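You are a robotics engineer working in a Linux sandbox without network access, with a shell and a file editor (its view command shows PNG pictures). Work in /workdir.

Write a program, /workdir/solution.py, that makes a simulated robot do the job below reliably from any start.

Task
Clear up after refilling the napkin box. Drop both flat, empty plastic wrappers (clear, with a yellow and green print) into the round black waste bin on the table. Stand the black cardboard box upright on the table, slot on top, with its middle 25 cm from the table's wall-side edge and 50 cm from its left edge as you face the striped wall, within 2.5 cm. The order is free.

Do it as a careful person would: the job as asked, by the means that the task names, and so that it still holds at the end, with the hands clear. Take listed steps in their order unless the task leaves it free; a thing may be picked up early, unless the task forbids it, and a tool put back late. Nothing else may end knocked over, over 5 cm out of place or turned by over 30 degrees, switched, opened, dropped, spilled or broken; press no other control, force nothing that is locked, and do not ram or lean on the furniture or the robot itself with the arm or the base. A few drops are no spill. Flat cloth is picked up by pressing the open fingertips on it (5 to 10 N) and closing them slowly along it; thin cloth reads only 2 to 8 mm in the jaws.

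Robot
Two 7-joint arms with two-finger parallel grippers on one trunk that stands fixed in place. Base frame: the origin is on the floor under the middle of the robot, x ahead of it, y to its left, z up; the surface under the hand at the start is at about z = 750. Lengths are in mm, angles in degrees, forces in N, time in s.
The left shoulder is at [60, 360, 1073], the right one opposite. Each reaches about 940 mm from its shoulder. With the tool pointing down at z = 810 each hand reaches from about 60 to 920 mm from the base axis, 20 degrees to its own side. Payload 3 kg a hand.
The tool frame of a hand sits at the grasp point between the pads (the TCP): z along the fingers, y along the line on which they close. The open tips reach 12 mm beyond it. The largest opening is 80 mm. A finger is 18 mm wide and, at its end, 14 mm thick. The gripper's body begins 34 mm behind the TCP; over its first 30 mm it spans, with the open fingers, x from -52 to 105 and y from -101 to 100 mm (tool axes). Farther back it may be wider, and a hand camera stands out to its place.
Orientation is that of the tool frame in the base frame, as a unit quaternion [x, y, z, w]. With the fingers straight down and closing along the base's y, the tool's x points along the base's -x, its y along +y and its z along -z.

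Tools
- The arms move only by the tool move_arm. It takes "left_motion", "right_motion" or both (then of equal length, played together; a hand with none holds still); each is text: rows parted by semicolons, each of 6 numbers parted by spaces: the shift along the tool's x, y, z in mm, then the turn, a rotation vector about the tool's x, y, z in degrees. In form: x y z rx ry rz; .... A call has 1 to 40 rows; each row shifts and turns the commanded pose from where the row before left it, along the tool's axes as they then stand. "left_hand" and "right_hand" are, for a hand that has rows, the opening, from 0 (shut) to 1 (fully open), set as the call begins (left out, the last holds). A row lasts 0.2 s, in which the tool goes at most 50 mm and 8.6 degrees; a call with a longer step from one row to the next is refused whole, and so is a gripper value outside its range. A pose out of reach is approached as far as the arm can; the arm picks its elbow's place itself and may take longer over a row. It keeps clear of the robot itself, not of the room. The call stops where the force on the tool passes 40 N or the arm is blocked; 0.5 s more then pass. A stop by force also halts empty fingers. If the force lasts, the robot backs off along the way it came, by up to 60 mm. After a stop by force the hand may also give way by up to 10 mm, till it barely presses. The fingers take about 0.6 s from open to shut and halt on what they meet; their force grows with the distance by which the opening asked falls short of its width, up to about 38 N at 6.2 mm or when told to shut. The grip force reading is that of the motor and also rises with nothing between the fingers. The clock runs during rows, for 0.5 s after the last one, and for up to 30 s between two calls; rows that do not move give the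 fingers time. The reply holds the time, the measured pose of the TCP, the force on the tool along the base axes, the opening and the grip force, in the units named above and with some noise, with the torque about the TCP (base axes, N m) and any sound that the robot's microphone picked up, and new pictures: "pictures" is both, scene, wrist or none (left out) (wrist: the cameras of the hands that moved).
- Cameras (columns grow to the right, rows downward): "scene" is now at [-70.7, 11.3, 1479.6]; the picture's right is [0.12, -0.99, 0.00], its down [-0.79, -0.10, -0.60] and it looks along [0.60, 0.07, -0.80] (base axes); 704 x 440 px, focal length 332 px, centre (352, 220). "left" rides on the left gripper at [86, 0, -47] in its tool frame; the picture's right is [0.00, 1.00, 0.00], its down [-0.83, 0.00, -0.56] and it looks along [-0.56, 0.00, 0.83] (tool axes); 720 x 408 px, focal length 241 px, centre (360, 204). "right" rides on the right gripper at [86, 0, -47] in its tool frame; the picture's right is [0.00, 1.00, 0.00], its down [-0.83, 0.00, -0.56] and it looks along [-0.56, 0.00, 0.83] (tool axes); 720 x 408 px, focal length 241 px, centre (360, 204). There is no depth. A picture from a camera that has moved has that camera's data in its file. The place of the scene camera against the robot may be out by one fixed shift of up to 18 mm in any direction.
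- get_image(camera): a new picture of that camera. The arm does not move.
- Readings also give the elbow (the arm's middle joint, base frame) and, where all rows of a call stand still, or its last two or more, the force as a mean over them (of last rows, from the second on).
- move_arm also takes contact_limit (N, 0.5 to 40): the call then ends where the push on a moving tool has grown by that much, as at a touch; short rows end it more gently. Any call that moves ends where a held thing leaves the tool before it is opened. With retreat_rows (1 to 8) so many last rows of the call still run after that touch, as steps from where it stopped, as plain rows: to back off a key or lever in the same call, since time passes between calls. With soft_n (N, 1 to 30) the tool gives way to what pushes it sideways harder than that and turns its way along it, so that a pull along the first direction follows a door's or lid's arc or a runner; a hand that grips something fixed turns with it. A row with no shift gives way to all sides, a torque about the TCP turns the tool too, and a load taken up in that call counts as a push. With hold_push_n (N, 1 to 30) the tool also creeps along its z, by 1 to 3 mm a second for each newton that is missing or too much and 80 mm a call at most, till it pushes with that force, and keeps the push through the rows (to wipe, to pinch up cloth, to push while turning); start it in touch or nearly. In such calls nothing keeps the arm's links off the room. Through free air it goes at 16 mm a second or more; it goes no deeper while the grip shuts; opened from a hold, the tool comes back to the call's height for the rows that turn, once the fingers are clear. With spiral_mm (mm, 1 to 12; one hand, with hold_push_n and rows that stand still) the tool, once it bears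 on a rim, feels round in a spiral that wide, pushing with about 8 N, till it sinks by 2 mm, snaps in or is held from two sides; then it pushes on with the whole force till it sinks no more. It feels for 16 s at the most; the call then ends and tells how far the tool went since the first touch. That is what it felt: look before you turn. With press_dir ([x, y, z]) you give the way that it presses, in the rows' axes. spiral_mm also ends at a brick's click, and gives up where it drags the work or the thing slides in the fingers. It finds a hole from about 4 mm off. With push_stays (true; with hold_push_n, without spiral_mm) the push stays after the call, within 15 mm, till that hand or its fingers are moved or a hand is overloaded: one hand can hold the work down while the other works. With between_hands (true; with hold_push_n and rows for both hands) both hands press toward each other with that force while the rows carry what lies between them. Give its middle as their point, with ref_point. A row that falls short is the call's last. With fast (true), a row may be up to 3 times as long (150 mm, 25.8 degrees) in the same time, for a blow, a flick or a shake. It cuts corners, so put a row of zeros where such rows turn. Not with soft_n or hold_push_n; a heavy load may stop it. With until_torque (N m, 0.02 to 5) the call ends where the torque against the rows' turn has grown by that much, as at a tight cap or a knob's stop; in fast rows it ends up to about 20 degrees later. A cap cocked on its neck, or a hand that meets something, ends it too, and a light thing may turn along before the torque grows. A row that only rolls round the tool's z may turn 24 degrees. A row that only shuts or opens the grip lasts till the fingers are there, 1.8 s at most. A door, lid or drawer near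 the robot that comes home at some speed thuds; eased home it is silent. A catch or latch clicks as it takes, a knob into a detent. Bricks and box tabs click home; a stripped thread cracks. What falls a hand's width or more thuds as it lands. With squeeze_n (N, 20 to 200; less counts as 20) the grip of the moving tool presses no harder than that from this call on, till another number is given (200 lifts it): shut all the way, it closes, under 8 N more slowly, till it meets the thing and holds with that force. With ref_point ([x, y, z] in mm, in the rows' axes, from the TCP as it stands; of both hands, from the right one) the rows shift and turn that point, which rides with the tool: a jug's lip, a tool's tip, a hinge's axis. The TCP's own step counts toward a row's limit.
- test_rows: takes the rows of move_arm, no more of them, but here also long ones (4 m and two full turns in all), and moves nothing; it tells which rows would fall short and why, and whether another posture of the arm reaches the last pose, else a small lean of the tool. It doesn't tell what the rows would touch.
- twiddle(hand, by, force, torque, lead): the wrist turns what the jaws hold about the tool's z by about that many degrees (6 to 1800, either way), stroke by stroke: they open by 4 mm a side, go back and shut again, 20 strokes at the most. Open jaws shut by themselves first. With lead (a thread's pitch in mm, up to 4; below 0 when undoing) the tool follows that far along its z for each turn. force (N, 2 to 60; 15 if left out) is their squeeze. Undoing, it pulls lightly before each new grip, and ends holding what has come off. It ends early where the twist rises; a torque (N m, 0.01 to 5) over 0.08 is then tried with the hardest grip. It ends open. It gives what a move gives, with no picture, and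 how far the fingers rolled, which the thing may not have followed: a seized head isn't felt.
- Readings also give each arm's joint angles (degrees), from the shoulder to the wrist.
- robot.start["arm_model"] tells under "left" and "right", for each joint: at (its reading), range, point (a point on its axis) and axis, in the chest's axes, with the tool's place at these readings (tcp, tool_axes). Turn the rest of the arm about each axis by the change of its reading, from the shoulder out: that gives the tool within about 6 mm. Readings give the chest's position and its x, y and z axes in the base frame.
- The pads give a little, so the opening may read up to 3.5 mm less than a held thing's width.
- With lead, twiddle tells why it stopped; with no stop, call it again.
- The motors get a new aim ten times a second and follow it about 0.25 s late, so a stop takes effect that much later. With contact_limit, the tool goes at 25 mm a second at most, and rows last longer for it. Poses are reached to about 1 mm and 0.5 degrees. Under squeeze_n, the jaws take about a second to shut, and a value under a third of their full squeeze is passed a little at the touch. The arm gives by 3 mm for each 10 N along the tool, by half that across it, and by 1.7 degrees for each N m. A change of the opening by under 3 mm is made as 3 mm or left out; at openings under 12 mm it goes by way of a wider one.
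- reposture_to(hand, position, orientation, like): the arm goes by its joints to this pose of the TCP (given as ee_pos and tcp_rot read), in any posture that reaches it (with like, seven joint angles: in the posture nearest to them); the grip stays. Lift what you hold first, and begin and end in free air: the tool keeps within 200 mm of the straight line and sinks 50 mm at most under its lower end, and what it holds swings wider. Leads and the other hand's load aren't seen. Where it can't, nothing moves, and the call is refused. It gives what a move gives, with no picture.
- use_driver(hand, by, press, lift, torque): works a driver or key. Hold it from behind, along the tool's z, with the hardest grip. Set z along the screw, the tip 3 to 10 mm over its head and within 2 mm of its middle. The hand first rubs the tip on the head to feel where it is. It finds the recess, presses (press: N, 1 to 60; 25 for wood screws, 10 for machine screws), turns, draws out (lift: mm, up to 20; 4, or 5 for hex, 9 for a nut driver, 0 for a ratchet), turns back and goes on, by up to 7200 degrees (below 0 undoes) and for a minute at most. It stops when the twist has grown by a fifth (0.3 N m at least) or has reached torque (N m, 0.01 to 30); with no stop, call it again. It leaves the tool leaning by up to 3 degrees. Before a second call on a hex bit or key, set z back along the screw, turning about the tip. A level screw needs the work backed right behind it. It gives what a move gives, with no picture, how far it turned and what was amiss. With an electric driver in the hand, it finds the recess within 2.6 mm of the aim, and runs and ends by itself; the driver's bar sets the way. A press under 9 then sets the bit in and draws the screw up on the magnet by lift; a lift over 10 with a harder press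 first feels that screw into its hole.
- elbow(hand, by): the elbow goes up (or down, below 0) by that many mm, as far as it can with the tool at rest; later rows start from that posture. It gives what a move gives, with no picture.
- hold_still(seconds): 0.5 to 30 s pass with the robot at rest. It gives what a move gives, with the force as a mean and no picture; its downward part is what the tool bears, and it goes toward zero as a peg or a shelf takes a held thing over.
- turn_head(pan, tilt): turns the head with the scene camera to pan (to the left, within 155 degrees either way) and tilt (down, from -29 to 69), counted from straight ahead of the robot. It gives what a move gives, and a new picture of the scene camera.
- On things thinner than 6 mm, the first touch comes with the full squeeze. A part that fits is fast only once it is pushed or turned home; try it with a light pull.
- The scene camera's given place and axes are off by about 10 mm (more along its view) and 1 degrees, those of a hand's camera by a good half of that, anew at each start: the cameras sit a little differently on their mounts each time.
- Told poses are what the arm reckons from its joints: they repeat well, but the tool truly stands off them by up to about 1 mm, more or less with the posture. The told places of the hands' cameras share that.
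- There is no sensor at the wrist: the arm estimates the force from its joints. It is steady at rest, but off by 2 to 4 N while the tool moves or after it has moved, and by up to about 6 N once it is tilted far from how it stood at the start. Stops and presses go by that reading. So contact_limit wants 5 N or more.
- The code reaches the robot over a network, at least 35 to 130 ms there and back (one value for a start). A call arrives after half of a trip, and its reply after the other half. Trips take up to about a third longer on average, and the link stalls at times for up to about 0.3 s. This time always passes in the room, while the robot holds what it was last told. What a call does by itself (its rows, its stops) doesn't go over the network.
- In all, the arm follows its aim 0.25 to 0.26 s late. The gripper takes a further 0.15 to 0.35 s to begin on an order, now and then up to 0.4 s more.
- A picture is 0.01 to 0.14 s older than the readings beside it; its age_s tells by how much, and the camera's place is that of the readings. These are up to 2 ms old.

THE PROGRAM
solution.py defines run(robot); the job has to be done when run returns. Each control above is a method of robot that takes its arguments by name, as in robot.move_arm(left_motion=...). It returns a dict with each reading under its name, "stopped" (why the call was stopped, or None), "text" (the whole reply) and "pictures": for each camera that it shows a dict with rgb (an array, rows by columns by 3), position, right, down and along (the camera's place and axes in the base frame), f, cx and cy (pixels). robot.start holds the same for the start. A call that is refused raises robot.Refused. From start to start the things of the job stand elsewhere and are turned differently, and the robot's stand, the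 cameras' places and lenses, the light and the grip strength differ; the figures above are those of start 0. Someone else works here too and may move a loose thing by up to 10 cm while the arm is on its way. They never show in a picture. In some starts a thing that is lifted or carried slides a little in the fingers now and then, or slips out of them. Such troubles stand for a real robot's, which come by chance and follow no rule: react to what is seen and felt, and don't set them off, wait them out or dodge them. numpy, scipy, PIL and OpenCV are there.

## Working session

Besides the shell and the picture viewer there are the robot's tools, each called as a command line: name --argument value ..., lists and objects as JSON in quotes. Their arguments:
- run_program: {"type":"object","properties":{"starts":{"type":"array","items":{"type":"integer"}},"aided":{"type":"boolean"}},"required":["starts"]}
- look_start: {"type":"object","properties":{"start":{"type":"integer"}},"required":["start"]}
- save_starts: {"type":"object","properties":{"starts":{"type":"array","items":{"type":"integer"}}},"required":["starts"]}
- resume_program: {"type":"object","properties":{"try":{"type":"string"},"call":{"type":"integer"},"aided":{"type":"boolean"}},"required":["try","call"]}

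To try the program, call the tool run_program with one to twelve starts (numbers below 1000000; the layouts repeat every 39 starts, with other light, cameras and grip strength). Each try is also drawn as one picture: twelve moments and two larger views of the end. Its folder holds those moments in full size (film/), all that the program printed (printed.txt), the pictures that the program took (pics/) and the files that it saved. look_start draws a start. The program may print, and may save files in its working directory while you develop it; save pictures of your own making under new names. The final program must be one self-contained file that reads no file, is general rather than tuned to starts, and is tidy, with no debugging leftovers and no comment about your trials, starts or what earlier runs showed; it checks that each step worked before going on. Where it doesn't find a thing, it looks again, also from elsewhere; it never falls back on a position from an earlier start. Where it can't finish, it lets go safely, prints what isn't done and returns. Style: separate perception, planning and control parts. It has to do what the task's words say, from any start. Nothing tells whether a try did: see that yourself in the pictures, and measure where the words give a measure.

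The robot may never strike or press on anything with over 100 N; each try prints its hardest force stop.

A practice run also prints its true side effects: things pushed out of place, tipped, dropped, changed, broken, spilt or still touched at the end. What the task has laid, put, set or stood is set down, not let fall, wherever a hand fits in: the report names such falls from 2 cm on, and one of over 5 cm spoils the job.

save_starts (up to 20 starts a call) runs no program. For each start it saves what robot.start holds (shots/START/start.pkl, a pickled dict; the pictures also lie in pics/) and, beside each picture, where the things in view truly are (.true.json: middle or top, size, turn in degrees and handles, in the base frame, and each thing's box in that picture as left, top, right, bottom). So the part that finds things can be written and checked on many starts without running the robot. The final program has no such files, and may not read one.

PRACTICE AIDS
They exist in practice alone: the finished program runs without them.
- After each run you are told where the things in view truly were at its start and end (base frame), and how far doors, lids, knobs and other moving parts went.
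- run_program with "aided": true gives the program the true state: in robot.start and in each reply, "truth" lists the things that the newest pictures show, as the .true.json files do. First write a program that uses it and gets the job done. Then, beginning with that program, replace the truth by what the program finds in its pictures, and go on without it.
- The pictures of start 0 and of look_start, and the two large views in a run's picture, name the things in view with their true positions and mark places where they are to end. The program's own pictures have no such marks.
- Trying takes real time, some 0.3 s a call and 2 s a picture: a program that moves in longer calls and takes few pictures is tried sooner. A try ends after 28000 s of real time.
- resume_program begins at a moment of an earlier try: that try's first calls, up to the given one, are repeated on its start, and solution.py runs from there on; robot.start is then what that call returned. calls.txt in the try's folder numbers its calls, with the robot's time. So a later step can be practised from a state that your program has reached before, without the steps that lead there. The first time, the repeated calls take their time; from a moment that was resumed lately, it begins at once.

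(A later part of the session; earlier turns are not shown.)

```bash
cd /workdir && ls && wc -l src/* dev/* && cat src/1_head.py && cat src/2_perception.py
```

```text
dev
pics
runs
shots
solution.py
src
start0
view
  127 src/1_head.py
  390 src/2_perception.py
  163 src/3_planning.py
   75 src/4_control.py
  296 src/5_job.py
   20 dev/avgbox.py
   42 dev/base.py
    4 dev/build.sh
   12 dev/lib.py
   25 dev/ortho.py
   52 dev/p0.py
   17 dev/sheet.py
   12 dev/t1.py
   15 dev/t2.py
   44 dev/tail.py
 1294 total
"""Clear the table: the two wrappers into the waste bin, the slotted box onto its place.

The left hand does the work; the right one stands aside and watches the bin.
Lengths are in mm, angles in degrees, forces in N, all in the base frame.
"""
from dataclasses import dataclass
from itertools import product

import cv2
import numpy as np
from scipy import ndimage, optimize
from scipy.spatial.transform import Rotation

# The job
FROM_WALL_EDGE = 250.0
FROM_LEFT_EDGE = 500.0
PLACE_TOLERANCE = 25.0

# The things
TABLE_Z = 750.0
TABLE_DEPTH, TABLE_WIDTH = 770.0, 1260.0
BOX_HALF = np.array([89.0, 64.0])
BOX_TOP = TABLE_Z + 82.0
SLOT_HALF = np.array([43.5, 16.5])
BIN_TOP = TABLE_Z + 265.0
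BIN_RADIUS, BIN_FOOT_RADIUS = 122.0, 90.0
FILM_Z = TABLE_Z + 7.0
PRINT_AREA = 165.0 * 76.0
PRINT_TO_MIDDLE = 42.0
FLOWERS_Z, FLOWERS_TOP, FLOWERS_RADIUS = TABLE_Z + 190.0, TABLE_Z + 240.0, 90.0

# The robot
SHOULDERS = {"left": np.array([60.0, 360.0, 1073.0]), "right": np.array([60.0, -360.0, 1073.0])}
FULL_OPENING = 80.0
TIP_LENGTH = 12.0
CAMERA_IN_TOOL = np.array([86.0, 0.0, -47.0])
CAMERA_AXES_IN_TOOL = np.array([[0.0, -0.83, -0.56], [1.0, 0.0, 0.0], [0.0, -0.56, 0.83]])


def turn2(degrees):
    c, s = np.cos(np.radians(degrees)), np.sin(np.radians(degrees))
    return np.array([[c, -s], [s, c]])


def heading(vector):
    return float(np.degrees(np.arctan2(vector[1], vector[0])))


def wrapped(degrees, period=360.0):
    return (degrees + period / 2) % period - period / 2


def distance(a, b):
    return float(np.linalg.norm(np.asarray(a)[:2] - np.asarray(b)[:2]))


def at_height(xy, z):
    xy = np.asarray(xy, float)[..., :2]
    return np.concatenate([xy, np.full(xy.shape[:-1] + (1,), float(z))], -1)


@dataclass
class Pose:
    """A place of the TCP. At yaw 0 the jaws close along y; a lean tips the fingers toward the yaw."""
    position: np.ndarray
    rotation: Rotation

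    @staticmethod
    def down(position, yaw=0.0, lean=0.0):
        return Pose(np.array(position, float), Rotation.from_euler("ZY", [yaw, 180.0 - lean], degrees=True))

    def at(self, xy=None, z=None):
        return Pose(at_height(self.position if xy is None else xy, self.position[2] if z is None else z), self.rotation)

    def raised(self, by):
        return self.at(z=self.position[2] + by)

    def points(self, local):
        return self.position + self.rotation.apply(local)


@dataclass
class Table:
    corner: np.ndarray  # where the wall-side edge meets the left edge
    yaw: float

    def point(self, from_wall, from_left):
        return self.corner - turn2(self.yaw) @ [from_wall, from_left]

    def inset(self, xy):
        """How far points lie inside the nearest edge (below 0: off the table)."""
        local = (self.corner - np.asarray(xy)[..., :2]) @ turn2(self.yaw)
        return np.minimum(local, [TABLE_DEPTH, TABLE_WIDTH] - local).min(-1)

    @property
    def goal(self):
        return self.point(FROM_WALL_EDGE, FROM_LEFT_EDGE)


@dataclass
class Box:
    xy: np.ndarray
    yaw: float  # of the long axis, away from the end flap

    def point(self, local):
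        return self.xy + np.asarray(local, float) @ turn2(self.yaw).T


@dataclass
class Wrapper:
    xy: np.ndarray
    print_xy: np.ndarray
    area: float


@dataclass
class Layout:
    """What was last seen."""
    table: Table = None
    box: Box = None
    bin: np.ndarray = None
    flowers: np.ndarray = None
    wrappers: tuple = ()


class Trouble(Exception):
    """A step did not work out."""


# ======================================================================================
# Perception
# ======================================================================================

def lattice(half, step):
    n = np.round(np.broadcast_to(half, 2) / step).astype(int)
    return np.dstack(np.meshgrid(np.arange(-n[0], n[0] + 1), np.arange(-n[1], n[1] + 1), indexing="ij")) * float(step)


def disc(radius):
    size = 2 * max(1, int(round(radius))) + 1
    return cv2.getStructuringElement(cv2.MORPH_ELLIPSE, (size, size))


def opened(mask, radius):
    return cv2.morphologyEx(mask.astype(np.uint8), cv2.MORPH_OPEN, disc(radius)) > 0


def closed(mask, radius):
    return cv2.morphologyEx(mask.astype(np.uint8), cv2.MORPH_CLOSE, disc(radius)) > 0


def grown(mask, radius):
    return cv2.dilate(mask.astype(np.uint8), disc(radius)) > 0


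def blobs(mask):
    """The connected parts of a mask, the largest first."""
    labels, count = ndimage.label(mask)
    sizes = np.bincount(labels.ravel())[1:]
    return [labels == i + 1 for i in np.argsort(-sizes)[:8]] if count else []


def ramp(value, zero, one):
    return np.clip((value - zero) / (one - zero), 0.0, 1.0)


class Mount:
    """How a camera truly sits: a shift and a turn from its told place, in its own axes."""

    def __init__(self, error=np.zeros(6)):
        self.error = np.array(error, float)

    def correct(self, position, axes):
        return (position + axes @ self.error[:3],
                axes @ Rotation.from_rotvec(self.error[3:], degrees=True).as_matrix())


class View:
    """A picture with its camera; gap is the opening of the fingers that a hand's camera sees."""

    def __init__(self, picture, mount=None, gap=None):
        self.rgb = np.asarray(picture["rgb"], np.float32)
        self.told = (np.asarray(picture["position"], float),
                     np.column_stack([picture[k] for k in ("right", "down", "along")]).astype(float))
        self.f = float(picture["f"])
        self.centre = np.array([picture["cx"], picture["cy"]], float) - 0.5
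        self.mount = mount or Mount()
        self.clear = self._clear_of_fingers(gap)
        self.wood = self._wood_colour()

    @property
    def position(self):
        return self.mount.correct(*self.told)[0]

    def _clear_of_fingers(self, gap):
        clear = np.ones(self.rgb.shape[:2], np.float32)
        for side in (-1, 1) if gap is not None else ():
            corners = np.array([[x, side * (gap / 2 + y), z] for x in (-15, 15)
                                for y, z in ((-5, 15), (20, 15), (-5, -15), (8, -40), (36, -40), (30, -15))])
            local = (corners - CAMERA_IN_TOOL) @ CAMERA_AXES_IN_TOOL
            outline = cv2.convexHull((self.centre + self.f * local[:, :2] / local[:, 2:]).astype(np.int32))
            cv2.fillConvexPoly(clear, outline, 0.0)
        return clear

    def _wood_colour(self):
        """The table's colour in this picture: the yardstick for its exposure and colour cast."""
        rgb, seen, _ = self.plan((560.0, 70.0), (300.0, 560.0), TABLE_Z, 8.0, smooth=False)
        red, green, blue = np.moveaxis(rgb + 1.0, -1, 0)
        brown = seen & (red > 1.08 * green) & (red < 1.6 * green) & (blue < 0.87 * green) & (green > 18) & (green < 140)
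        return np.median(rgb[brown], 0) if brown.sum() > 50 else np.array([63.0, 49.0, 33.0])

    def project(self, points, mount=None):
        position, axes = (mount or self.mount).correct(*self.told)
        local = (np.asarray(points, float) - position) @ axes
        depth = local[..., 2:]
        return np.where(depth > 1, self.centre + self.f * local[..., :2] / np.maximum(depth, 1), -1e4)

    def sees(self, points):
        uv = np.round(self.project(points)).astype(int)
        rows, columns = self.clear.shape
        inside = (uv[..., 0] > 0) & (uv[..., 0] < columns - 1) & (uv[..., 1] > 0) & (uv[..., 1] < rows - 1)
        return inside & (self.clear[np.clip(uv[..., 1], 0, rows - 1), np.clip(uv[..., 0], 0, columns - 1)] > 0)

    def smoothed(self, point, step):
        """The picture, blurred so that it can be sampled every step mm around point."""
        pixels = step * self.f / np.linalg.norm(point - self.position)
        return cv2.GaussianBlur(self.rgb, (0, 0), max(0.5, 0.4 * pixels))

    def sample(self, source, points, mount=None):
        uv = self.project(points, mount).astype(np.float32)
        return cv2.remap(source, uv[..., 0], uv[..., 1], cv2.INTER_LINEAR, borderMode=cv2.BORDER_REPLICATE)

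    def plan(self, centre, half, z, step, yaw=0.0, smooth=True):
        """The level plane z as seen from straight above: colours, what is in sight, and the cells' places."""
        xy = lattice(half, step) @ turn2(yaw).T + np.asarray(centre, float)
        source = self.smoothed(at_height(centre, z), step) if smooth else self.rgb
        return self.sample(source, at_height(xy, z)), self.sees(at_height(xy, z)), xy

    def balanced(self, rgb):
        """Red, green and blue without the cast, in units of the table's green."""
        return np.moveaxis(rgb / self.wood * [1.29, 1.0, 0.67], -1, 0) + 1e-3


# ---- colours

def is_wood(view, rgb):
    red, green, blue = view.balanced(rgb)
    return (red - blue > 0.24) & (red - blue < 1.15) & (red - green > 0.25 * (red - blue)) & (green < 1.75)


def is_print(view, rgb):
    red, green, blue = view.balanced(rgb)
    return (green > 2.0) & (red < 1.12 * green) & (red > 0.88 * green) & (blue < 0.84 * green)


def is_green(view, rgb):
    red, green, blue = view.balanced(rgb)
    return (green > 0.7) & (red < 0.85 * green) & (blue < 1.15 * green)


def is_red(view, rgb):
    red, green, blue = view.balanced(rgb)
    return (red > 0.7) & (red > 2.5 * green) & (red > 2.5 * blue)


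def blackness(view, rgb):
    red, green, blue = view.balanced(rgb)
    return ramp(green, 1.5, 0.9) * ramp(np.abs(red - blue), 0.36, 0.16)


# ---- the table

def best_line(along, across):
    """The nearly level line across = a + b * along that most points lie on: (a, b, their count)."""
    best = (0.0, 0.0, 0)
    for slope in np.tan(np.radians(np.arange(-15.0, 15.1, 0.5))) if len(along) > 10 else ():
        offsets = np.sort(across - slope * along)
        counts = np.searchsorted(offsets, offsets + 7.0) - np.arange(len(offsets))
        if counts.max() > best[2]:
            best = (offsets[counts.argmax()] + 3.5, slope, int(counts.max()))
    offset, slope, count = best
    for _ in range(2 if count > 10 else 0):
        near = np.abs(across - offset - slope * along) < 5.0
        slope, offset = np.polyfit(along[near], across[near], 1)
    return offset, slope, count


def edge_points(view, step=2.0):
    """Points on the wall-side edge and on the left edge of the wood that a view shows."""
    rgb, seen, xy = view.plan((680.0, 280.0), (520.0, 640.0), TABLE_Z, step)
    wood = is_wood(view, rgb) & seen
    parts = blobs(opened(wood, 12.0 / step))
    if not parts:
        return None
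    top = sum(part for part in parts if part.sum() > 0.1 * parts[0].sum()) > 0
    edges = []
    for axis in (0, 1):
        mask, in_sight, places = (np.moveaxis(a, axis, 0) for a in (top, seen, xy))
        lanes = np.flatnonzero(mask.any(0))
        last = len(mask) - 1 - mask[::-1, lanes].argmax(0)
        beyond = np.minimum(last + 6, len(mask) - 1)
        good = in_sight[beyond, lanes] & in_sight[np.minimum(last + 2, beyond), lanes] & (beyond > last + 5)
        points = places[last[good], lanes[good]] + np.eye(2)[axis] * step / 2
        offset, slope, count = best_line(points[:, 1 - axis], points[:, axis])
        if count * step < 150.0:
            return None
        edges.append(points[np.abs(points[:, axis] - offset - slope * points[:, 1 - axis]) < 4.0])
    return edges


def find_table(view):
    edges = edge_points(view)
    if edges is None:
        return None
    wall, left = edges

    def misfit(p):
        return np.r_[((wall - p[:2]) @ turn2(p[2]))[:, 0], ((left - p[:2]) @ turn2(p[2]))[:, 1]]

    fit = optimize.least_squares(misfit, [wall[:, 0].mean(), left[:, 1].mean(), 0.0])
    return Table(fit.x[:2], fit.x[2]) if np.std(fit.fun) < 6.0 else None


# ---- the box

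def box_pattern(step):
    """The box's top with a strip of table round it, as brightness and tealness."""
    fine = 4
    u, v = np.moveaxis(lattice(np.round((BOX_HALF + 6.0) / step) * step, step / fine), -1, 0)
    pattern = np.zeros(u.shape + (2,), np.float32)
    pattern[:] = (0.25, -0.12)
    for (u0, u1, v0, v1), look in (
            ((-89, 89, -64, 64), (0.0, 0.0)),
            ((-91, -87, -64, 64), (0.75, 0.0)),  # the flap's worn edge
            ((-45.5, 44.5, -18, 18), (0.9, 0.0)),  # the slot's cut rim
            ((-43, 42, -15.5, 15.5), (0.35, 0.0)),
            ((-77, -25, 39, 50), (0.6, 0.0)),  # lines of text
            ((-77, -16, 27, 33), (0.3, 0.35)),
            ((-38, 42, -35, -30), (0.35, 0.0)),
            ((51, 81, -16, -2), (0.95, 0.0)),  # the router's picture
            ((54, 58, -2, 17), (0.6, 0.0)),
            ((74, 78, -2, 17), (0.6, 0.0)),
            ((-87, -40, -61, -51), (0.25, 0.45)),  # the waves
            ((-40, 55, -58, -48), (0.25, 0.45)),
            ((55, 89, -53, -44), (0.25, 0.45))):
        pattern[(u >= u0) & (u <= u1) & (v >= v0) & (v <= v1)] = look
    return cv2.GaussianBlur(pattern, (0, 0), 0.5 * fine)[::fine, ::fine]


def box_features(rgb):
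    root = np.sqrt(rgb / 255.0)
    return np.dstack([root.mean(-1), (root[..., 1] + root[..., 2]) / 2 - root[..., 0]]).astype(np.float32)


def find_box(view, near=(560.0, 70.0), within=(480.0, 640.0), yaws=np.arange(-180.0, 180.0, 7.5)):
    """The slotted top of the box around near, or None."""
    step = 4.0
    pattern = box_pattern(step)
    source = box_features(view.smoothed(at_height(near, BOX_TOP), step))
    best = (-1.0, None)
    for yaw in yaws:
        xy = lattice(np.abs(turn2(yaw)) @ np.broadcast_to(within, 2) + BOX_HALF, step) @ turn2(yaw).T + near
        match = cv2.matchTemplate(view.sample(source, at_height(xy, BOX_TOP)), pattern, cv2.TM_CCOEFF_NORMED)
        middles = xy[pattern.shape[0] // 2:, pattern.shape[1] // 2:][:match.shape[0], :match.shape[1]]
        match[~view.sees(at_height(middles, BOX_TOP)) | (np.abs(middles - near) > within).any(-1)] = -1.0
        peak = np.unravel_index(match.argmax(), match.shape)
        if match[peak] > best[0]:
            best = (match[peak], Box(middles[peak], yaw))
    if best[1] is None:
        return None
    box, score = refine_box(view, best[1])
    return box if score > 0.55 else None


def refine_box(view, box):
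    """The pose near box where its top matches best, and how well (1 is a perfect match)."""
    pose = np.r_[box.xy, box.yaw]
    for step in (4.0, 2.0):
        local = lattice(BOX_HALF + 6.0, step)
        seen = view.sees(at_height(Box(pose[:2], pose[2]).point(local), BOX_TOP))
        if seen.mean() < 0.5:
            return box, 0.0
        source = box_features(view.smoothed(at_height(pose, BOX_TOP), step))
        pattern = box_pattern(step)[seen]
        pattern = (pattern - pattern.mean(0)).ravel()

        def mismatch(p):
            look = view.sample(source, at_height(Box(p[:2], p[2]).point(local), BOX_TOP))[seen]
            look = (look - look.mean(0)).ravel()
            return -look @ pattern / (np.linalg.norm(look) * np.linalg.norm(pattern) + 1e-9)

        fit = optimize.minimize(mismatch, pose, method="Nelder-Mead", options={
            "initial_simplex": pose + np.vstack([np.zeros(3), np.eye(3) * step * 0.7]), "xatol": 0.05, "fatol": 1e-4})
        pose = fit.x
    return Box(pose[:2], wrapped(pose[2])), -fit.fun


def fit_mount(views, box):
    """The mount of a hand's camera under which its views of the resting box's top agree best."""
    spread = np.array([5.0, 5.0, 5.0, 0.6, 0.6, 0.6])
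    error = np.zeros(6)
    for step in (8.0, 4.0, 2.5):
        local = lattice(BOX_HALF - 2.0, step)
        points = at_height(box.point(local), BOX_TOP)
        weights = np.array([view.sees(points) & (np.abs(local) > SLOT_HALF - 2.0).any(-1) for view in views], float)
        sources = [box_features(view.smoothed(at_height(box.xy, BOX_TOP), 1.5 * step))[..., 0].copy() for view in views]

        def misfit(trial):
            looks = np.array([view.sample(source, points, Mount(trial)) for view, source in zip(views, sources)])
            looks = looks - ndimage.gaussian_filter(looks, (0, 20.0 / step, 20.0 / step))
            looks /= np.sqrt((weights * looks ** 2).sum((1, 2)) / weights.sum((1, 2)))[:, None, None]
            mean = (weights * looks).sum(0) / np.maximum(weights.sum(0), 1.0)
            return np.r_[(weights * (looks - mean)).ravel() * step / 4.0, trial / spread]

        for _ in range(5):
            now = misfit(error)
            slopes = np.column_stack([(misfit(error + nudge) - now) / nudge.sum() for nudge in np.diag(0.1 * spread)])
            error = error - np.linalg.lstsq(slopes, now, rcond=None)[0]
    return error


# ---- the bin

def find_bin(view, near=(560.0, 70.0), within=(420.0, 620.0)):
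    """The middle of the bin's mouth around near, or None."""
    step = 4.0
    rgb, seen, xy = view.plan(near, np.add(np.broadcast_to(within, 2), BIN_RADIUS + 30.0), BIN_TOP, step)
    black = blackness(view, rgb).astype(np.float32)
    radius = np.linalg.norm(lattice(BIN_RADIUS + 24.0, step), axis=-1)

    def mean_over(low, high):
        ring = ((radius > low) & (radius < high)).astype(np.float32)
        ring /= ring.sum()
        share = cv2.filter2D(seen.astype(np.float32), -1, ring, borderType=cv2.BORDER_CONSTANT)
        return cv2.filter2D(black * seen, -1, ring, borderType=cv2.BORDER_CONSTANT) / np.maximum(share, 0.05), share

    inner, share = mean_over(BIN_RADIUS - 40.0, BIN_RADIUS - 4.0)
    outer, _ = mean_over(BIN_RADIUS + 4.0, BIN_RADIUS + 24.0)
    score = np.where((share > 0.6) & (np.abs(xy - near) <= within).all(-1), 1.5 * inner - outer, -1.0)
    peak = np.unravel_index(score.argmax(), score.shape)
    return refine_bin(view, xy[peak]) if score[peak] > 0.6 else None


def refine_bin(view, middle):
    """The middle near the given one about which most rays cross from the dark mouth onto the rim."""
    angles = np.radians(np.arange(0.0, 360.0, 4.0))
    rays = np.column_stack([np.cos(angles), np.sin(angles)])
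    radii = np.arange(-44.0, 44.1, 1.0) + BIN_RADIUS
    points = at_height(middle + rays[:, None] * radii[:, None], BIN_TOP)
    light = np.log(view.sample(view.smoothed(at_height(middle, BIN_TOP), 3.0), points).mean(-1) + 10.0)
    rise = np.clip(ndimage.gaussian_filter1d(light, 2.5, axis=1, order=1), 0.0, 0.05) * view.sees(points)
    shifts = lattice(26.0, 1.0).reshape(-1, 2)
    columns = np.round(shifts @ rays.T + BIN_RADIUS - 5.0 - radii[0]).astype(int)
    score = ndimage.uniform_filter1d(rise, 9, axis=1)[np.arange(len(rays)), columns].mean(1)
    return middle + shifts[score.argmax()]


# ---- the wrappers and the flowers

def through_mouth(view, points, bin_xy, margin=0.0):
    """Whether the lines of sight to points pass through the bin's mouth."""
    eye = view.position
    share = (BIN_TOP - eye[2]) / (points[..., 2:] - eye[2])
    return np.linalg.norm(eye[:2] + share * (points[..., :2] - eye[:2]) - bin_xy, axis=-1) < BIN_RADIUS + margin


def find_wrappers(view, table, bin_xy=None, step=2.0):
    """The wrappers whose print a view shows on the table."""
    rgb, seen, xy = view.plan(table.point(TABLE_DEPTH / 2, TABLE_WIDTH / 2),
                              (TABLE_DEPTH / 2 + 30.0, TABLE_WIDTH / 2 + 30.0), FILM_Z, step, table.yaw)
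    if bin_xy is not None:
        seen &= ~through_mouth(view, at_height(xy, FILM_Z), bin_xy, 30.0)
    yellow = is_print(view, rgb) & seen & (table.inset(xy) > 10.0)
    green = is_green(view, rgb) & seen
    wrappers = []
    for part in blobs(opened(closed(opened(yellow, 1), 9.0 / step), 6.0 / step)):
        outline = np.zeros(part.shape, np.uint8)
        cv2.fillConvexPoly(outline, cv2.convexHull(np.argwhere(part)[:, ::-1].astype(np.int32)), 1)
        around = grown(outline, 18.0 / step)
        area = outline.sum() * step ** 2
        if part.sum() * step ** 2 < 0.12 * PRINT_AREA or (green & around).sum() * step ** 2 < 60.0:
            continue
        print_xy = xy[outline > 0].mean(0)
        stripe = green & around & (outline == 0)
        narrow = np.linalg.eigh(np.cov(xy[outline > 0].T))[1][:, 0]
        side = np.mean((xy[stripe] - print_xy) @ narrow) if stripe.sum() * step ** 2 > 150.0 else 0.0
        shift = -np.sign(side) * narrow * PRINT_TO_MIDDLE if abs(side) > 12.0 else 0.0
        wrappers.append(Wrapper(print_xy + shift, print_xy, area))
    return wrappers


def print_in_bin(views, bin_xy, step=3.0):
    """The height at which two views from above agree on print in or on the bin, or None if they show none."""
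    best = (0.15, None)
    for z in np.arange(TABLE_Z, BIN_TOP + 61.0, 15.0):
        masks = []
        for view in views:
            rgb, seen, xy = view.plan(bin_xy, BIN_RADIUS + 40.0, z, step)
            inside = np.linalg.norm(xy - bin_xy, axis=-1) < (BIN_RADIUS + 40.0 if z > BIN_TOP - 30.0 else BIN_RADIUS)
            masks.append(opened(is_print(view, rgb) & seen & inside, 1))
        both, either = np.all(masks, 0).sum(), np.any(masks, 0).sum()
        if both * step ** 2 > 400.0 and both / either > best[0]:
            best = (both / either, z)
    return best[1]


def print_in_hand(view):
    """Whether print fills much of a hand's picture, as it does from right under the camera."""
    return is_print(view, view.rgb).mean() > 0.02


def find_flowers(view, table, step=4.0):
    """The middle of the bunch of red flowers, or None."""
    rgb, seen, xy = view.plan(table.point(TABLE_DEPTH / 2, TABLE_WIDTH / 2),
                              (TABLE_DEPTH / 2, TABLE_WIDTH / 2), FLOWERS_Z, step, table.yaw)
    parts = blobs(closed(opened(is_red(view, rgb) & seen, 1), 20.0 / step))
    return xy[parts[0]].mean(0) if parts and parts[0].sum() * step ** 2 > 2000.0 else None
```

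```bash
cd /workdir && cat src/3_planning.py src/4_control.py
```

```text
# ======================================================================================
# Planning
# ======================================================================================

TRAVEL_Z = BIN_TOP + 110.0  # the hand and a hanging wrapper pass over everything
GRIP_DEPTH = 4.0            # of the TCP under the box's top: the pad bears on the slot's rim
GRIP_WIDTH = BOX_HALF[1] - SLOT_HALF[1]
GRIP_OPENING = GRIP_WIDTH + 18.0
CARRY_LIFT = 14.0
HOVER = 60.0


def block(xs, ys, zs):
    return np.array(list(product(xs, ys, zs)), float)


HAND_BODY = np.vstack([
    block((-52, 0, 35), (-101, -50, 0, 50, 100), (-34, -85, -135)),  # the gripper
    block((70, 105), (-20, 20), (-30, -80)),                         # its camera
    block((-55, 0, 55), (-55, 0, 55), (-190, -270))])                # the wrist
FINGERS = block((-10, 10), (-56, 56), (TIP_LENGTH, -15))


def bearing(hand, xy):
    return heading(np.asarray(xy)[:2] - SHOULDERS[hand][:2])


def strain(hand, pose):
    """By how much the wrist lies too near to its shoulder or too far from it for an easy posture."""
    axis = pose.rotation.apply([0.0, 0.0, 1.0])
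    back = SHOULDERS[hand] - pose.points([0.0, 0.0, -207.0])
    offset = back - axis * (back @ axis)
    span = np.linalg.norm(back - 88.0 * offset / np.linalg.norm(offset))
    return max(290.0 - span, span - 685.0, 0.0)


def clearance(points, layout, box_counts=True):
    """The least distance from points to the bin, the flowers and the box."""
    xy, z = points[:, :2], points[:, 2]
    gaps = [np.full(len(z), 200.0)]
    if layout.bin is not None:
        radius = np.interp(z, [TABLE_Z, BIN_TOP - 60.0, BIN_TOP - 40.0], [BIN_FOOT_RADIUS, BIN_RADIUS - 6.0, BIN_RADIUS + 18.0])
        gaps.append(np.maximum(np.linalg.norm(xy - layout.bin, axis=1) - radius, z - BIN_TOP))
    if layout.flowers is not None:
        gaps.append(np.maximum(np.linalg.norm(xy - layout.flowers, axis=1) - FLOWERS_RADIUS, z - FLOWERS_TOP))
    if layout.box is not None and box_counts:
        gaps.append(np.maximum((np.abs((xy - layout.box.xy) @ turn2(layout.box.yaw)) - BOX_HALF).max(1), z - BOX_TOP))
    return float(np.min(gaps))


def column(pose, top=TRAVEL_Z):
    """The points that the hand passes on its way straight down to pose."""
    points = pose.points(np.vstack([HAND_BODY, FINGERS]))
    return np.vstack([points + [0.0, 0.0, up] for up in np.arange(0.0, max(top - pose.position[2], 1.0), 40.0)])


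def viewpoint(hand, target, height, yaw, leans=range(-35, 16, 5), off_axis=22.0):
    """A pose in easy reach from which the hand's camera, that high over target, has it clear of the fingers."""
    def pose_for(lean):
        eye = at_height(target[:2] - turn2(yaw) @ [height * np.tan(np.radians(lean + off_axis)), 0.0], target[2] + height)
        return Pose.down(eye - Pose.down(np.zeros(3), yaw, lean).points(CAMERA_IN_TOOL), yaw, lean)

    return pose_for(min(leans, key=lambda lean: strain(hand, pose_for(lean)) + 0.2 * abs(lean + off_axis - 5.0)))


def watch_pose(bin_xy):
    """Where the right hand has the bin in view and leaves room for the left one."""
    place = np.array([np.clip(bin_xy[0], 400.0, 600.0), bin_xy[1] - 330.0, BIN_TOP + 290.0])
    return Pose.down(place, heading(bin_xy - place[:2]), 5.0)


def length(route):
    return float(np.linalg.norm(np.diff(route, axis=0), axis=1).sum())


def along(route, spacing=25.0):
    return np.vstack([np.linspace(a, b, 2 + int(distance(a, b) / spacing)) for a, b in zip(route, route[1:])])


def in_the_way(wrapper, box, goal):
    return np.linalg.norm(along([box.xy, goal]) - wrapper.xy, axis=1).min() < 150.0


@dataclass
class BoxGrip:
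    """One finger in the slot and one on a long wall."""
    side: int      # of the wall, across the box
    shift: float   # along the slot
    lean: float

    def pose(self, box):
        xy = box.point([self.shift, self.side * (BOX_HALF[1] - GRIP_WIDTH / 2)])
        yaw = bearing("left", xy) + wrapped(box.yaw - bearing("left", xy), 180.0)
        return Pose.down(at_height(xy, BOX_TOP - GRIP_DEPTH), yaw, self.lean)


def plan_box_move(layout):
    """The grip and the route of the box's middle, to the goal or as far toward it as one grip serves."""
    box, goal = layout.box, layout.table.goal
    outline = at_height(box.point(block((-1, 0, 1), (-1, 0, 1), (0,))[:, :2] * BOX_HALF), BOX_TOP + CARRY_LIFT)
    plans = []
    for grip in (BoxGrip(*choice) for choice in product((1, -1), (0.0, -15.0, 15.0), (0.0, -5.0, -10.0, -15.0, 5.0))):
        start = grip.pose(box)
        for share in (1.0, 0.5):
            move = at_height(share * (goal - box.xy), 0.0)
            end = Pose(start.position + move, start.rotation)
            room = min(clearance(column(pose), layout, box_counts=False) for pose in (start, end))
            cost = (max(0.0, strain("left", start) - 25.0) + strain("left", end) + 4.0 * max(0.0, 40.0 - room)
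                    + 0.5 * abs(grip.shift) + abs(grip.lean) + 150.0 * (share < 1.0))
            plans.append((cost, room, grip, box.xy + move[:2]))
    _, room, grip, end = min(plans, key=lambda plan: plan[0])
    if room < 0.0:
        raise Trouble("there is no room for the hand at the box")
    load = np.vstack([outline, grip.pose(box).raised(CARRY_LIFT).points(HAND_BODY)])

    def cost(route):
        stops = along(route)
        room = np.array([clearance(load + at_height(stop - box.xy, 0.0), layout, box_counts=False) for stop in stops])
        films = [np.linalg.norm(stops - wrapper.xy, axis=1).min() for wrapper in layout.wrappers]
        return length(route) + 3.0 * np.maximum(0.0, 60.0 - room).sum() + 3.0 * max(0.0, 175.0 - min(films, default=175.0))

    middle, across = (box.xy + end) / 2, turn2(heading(end - box.xy)) @ [0.0, 1.0]
    bends = [middle + across * out for out in (-120.0, -60.0, 60.0, 120.0)] + [[box.xy[0], end[1]], [end[0], box.xy[1]]]
    routes = [[box.xy, end]] + [[box.xy, np.array(bend), end] for bend in bends]
    return grip, min(routes, key=cost)


def plan_pinch(wrapper, layout, attempt=0):
    """The pose of the left hand with its fingertips on the wrapper."""
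    plans = []
    for offset, turn, lean in product(lattice(45.0, 15.0).reshape(-1, 2), (0, -30, 30, -60, 60, -90), (0, -6, -12, -20, -30, 10)):
        xy = wrapper.xy + offset
        pose = Pose.down(at_height(xy, TABLE_Z + TIP_LENGTH), bearing("left", xy) + turn, lean)
        cost = np.linalg.norm(offset) + abs(lean) + 0.2 * abs(turn + 30.0 * (attempt % 3)) + 1.5 * strain("left", pose)
        plans.append((cost, pose))
    best = (np.inf, None)
    for cost, pose in sorted(plans, key=lambda plan: plan[0]):
        if cost >= min(best[0], 250.0):
            break
        room = min(clearance(column(pose), layout), layout.table.inset(pose.points(FINGERS)).min())
        if room > 5.0:
            best = min(best, (cost + 3.0 * max(0.0, 35.0 - room), pose), key=lambda plan: plan[0])
    if best[1] is None:
        raise Trouble("there is no room for the hand at a wrapper")
    return best[1]


def plan_release(bin_xy, held):
    """The lowest pose over the bin that has the point held (tool frame) over the middle of its mouth."""
    def pose_for(lean):
        pose = Pose.down(np.zeros(3), bearing("left", bin_xy), lean)
        return pose.at(bin_xy - pose.points(held)[:2], BIN_TOP + 20.0 - pose.points(HAND_BODY)[:, 2].min())

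    return pose_for(min(range(-20, 61, 5), key=lambda lean: abs(lean) + 2.0 * strain("left", pose_for(lean))))


def over(pose, hand="left"):
    """A pose at travel height over pose, drawn in toward the shoulder as far as its reach asks."""
    high = pose.at(z=max(TRAVEL_Z, pose.position[2]))
    inward = turn2(bearing(hand, pose.position)) @ [-10.0, 0.0]
    return min((high.at(high.position[:2] + k * inward) for k in range(12)), key=lambda p: strain(hand, p) > 15.0)


# ======================================================================================
# Control
# ======================================================================================

class Body:
    """The robot's controls, in terms of poses in the base frame."""
    MAX_ROWS, MAX_STRIDE, MAX_TURN = 40, 48.0, 8.2

    def __init__(self, robot):
        self.robot = robot
        self.reading = robot.start
        self.mounts = {camera: Mount() for camera in ("scene", "left", "right")}

    def pose(self, hand):
        return Pose(np.array(self.reading[f"{hand}_ee_pos"], float), Rotation.from_quat(self.reading[f"{hand}_tcp_rot"]))

    def gap(self, hand):
        return float(self.reading[f"{hand}_finger_gap"])

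    def view(self, camera, reading=None):
        """A camera's picture out of a reading, or a new one."""
        picture = (reading or self.robot.get_image(camera=camera))["pictures"][camera]
        return View(picture, self.mounts[camera], None if camera == "scene" else self.gap(camera))

    def turn_head(self, pan, tilt):
        return self.view("scene", self.robot.turn_head(pan=pan, tilt=tilt))

    def _rows(self, hand, poses, stride):
        here, rows = self.pose(hand), []
        for pose in poses:
            shift, turn = pose.position - here.position, (here.rotation.inv() * pose.rotation).as_rotvec(degrees=True)
            count = max(1, int(np.ceil(max(np.linalg.norm(shift) / stride, np.linalg.norm(turn) / self.MAX_TURN))))
            for k in range(count):
                axes = here.rotation * Rotation.from_rotvec(turn * k / count, degrees=True)
                rows.append(np.r_[axes.inv().apply(shift), turn] / count)
            here = pose
        return rows

    def _play(self, hand, rows, opening=None, **options):
        """Runs rows; tells why they were stopped, or None."""
        if opening is not None:
            options[f"{hand}_hand"] = float(np.clip(opening / FULL_OPENING, 0.0, 1.0))
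        for first in range(0, len(rows), self.MAX_ROWS):
            text = "; ".join(" ".join(f"{value:.3f}" for value in row) for row in rows[first:first + self.MAX_ROWS])
            self.reading = self.robot.move_arm(**{f"{hand}_motion": text}, **options)
            if self.reading["stopped"]:
                break
        return self.reading["stopped"]

    def move(self, hand, *poses, stride=MAX_STRIDE, **options):
        return self._play(hand, self._rows(hand, poses, stride), **options)

    def grip(self, hand, opening, rows=3, **options):
        return self._play(hand, [np.zeros(6)] * rows, opening, **options)

    def reach(self, hand, *poses, within=15.0, **options):
        """Moves through free air and makes sure that the hand arrives."""
        stopped = self.move(hand, *poses, **options)
        if not stopped and np.linalg.norm(self.pose(hand).position - poses[-1].position) > within:
            stopped = self.move(hand, poses[-1], **options)
        if stopped or np.linalg.norm(self.pose(hand).position - poses[-1].position) > within:
            raise Trouble(f"the {hand} hand did not get to its place ({stopped or 'out of reach'})")

    def travel(self, hand, pose, **options):
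        """Goes to pose over the top of everything on the table."""
        here = self.pose(hand)
        way = [here.at(z=TRAVEL_Z)] if here.position[2] < TRAVEL_Z - 40.0 else []
        way += [pose.at(z=TRAVEL_Z)] if pose.position[2] < TRAVEL_Z - 40.0 else []
        self.reach(hand, *way, pose, **options)

    def feel(self, hand, pose, force=5.0, stride=4.0, **options):
        """Goes slowly toward pose; tells whether a touch ended the move."""
        return bool(self.move(hand, pose, stride=stride, contact_limit=force, **options))
```

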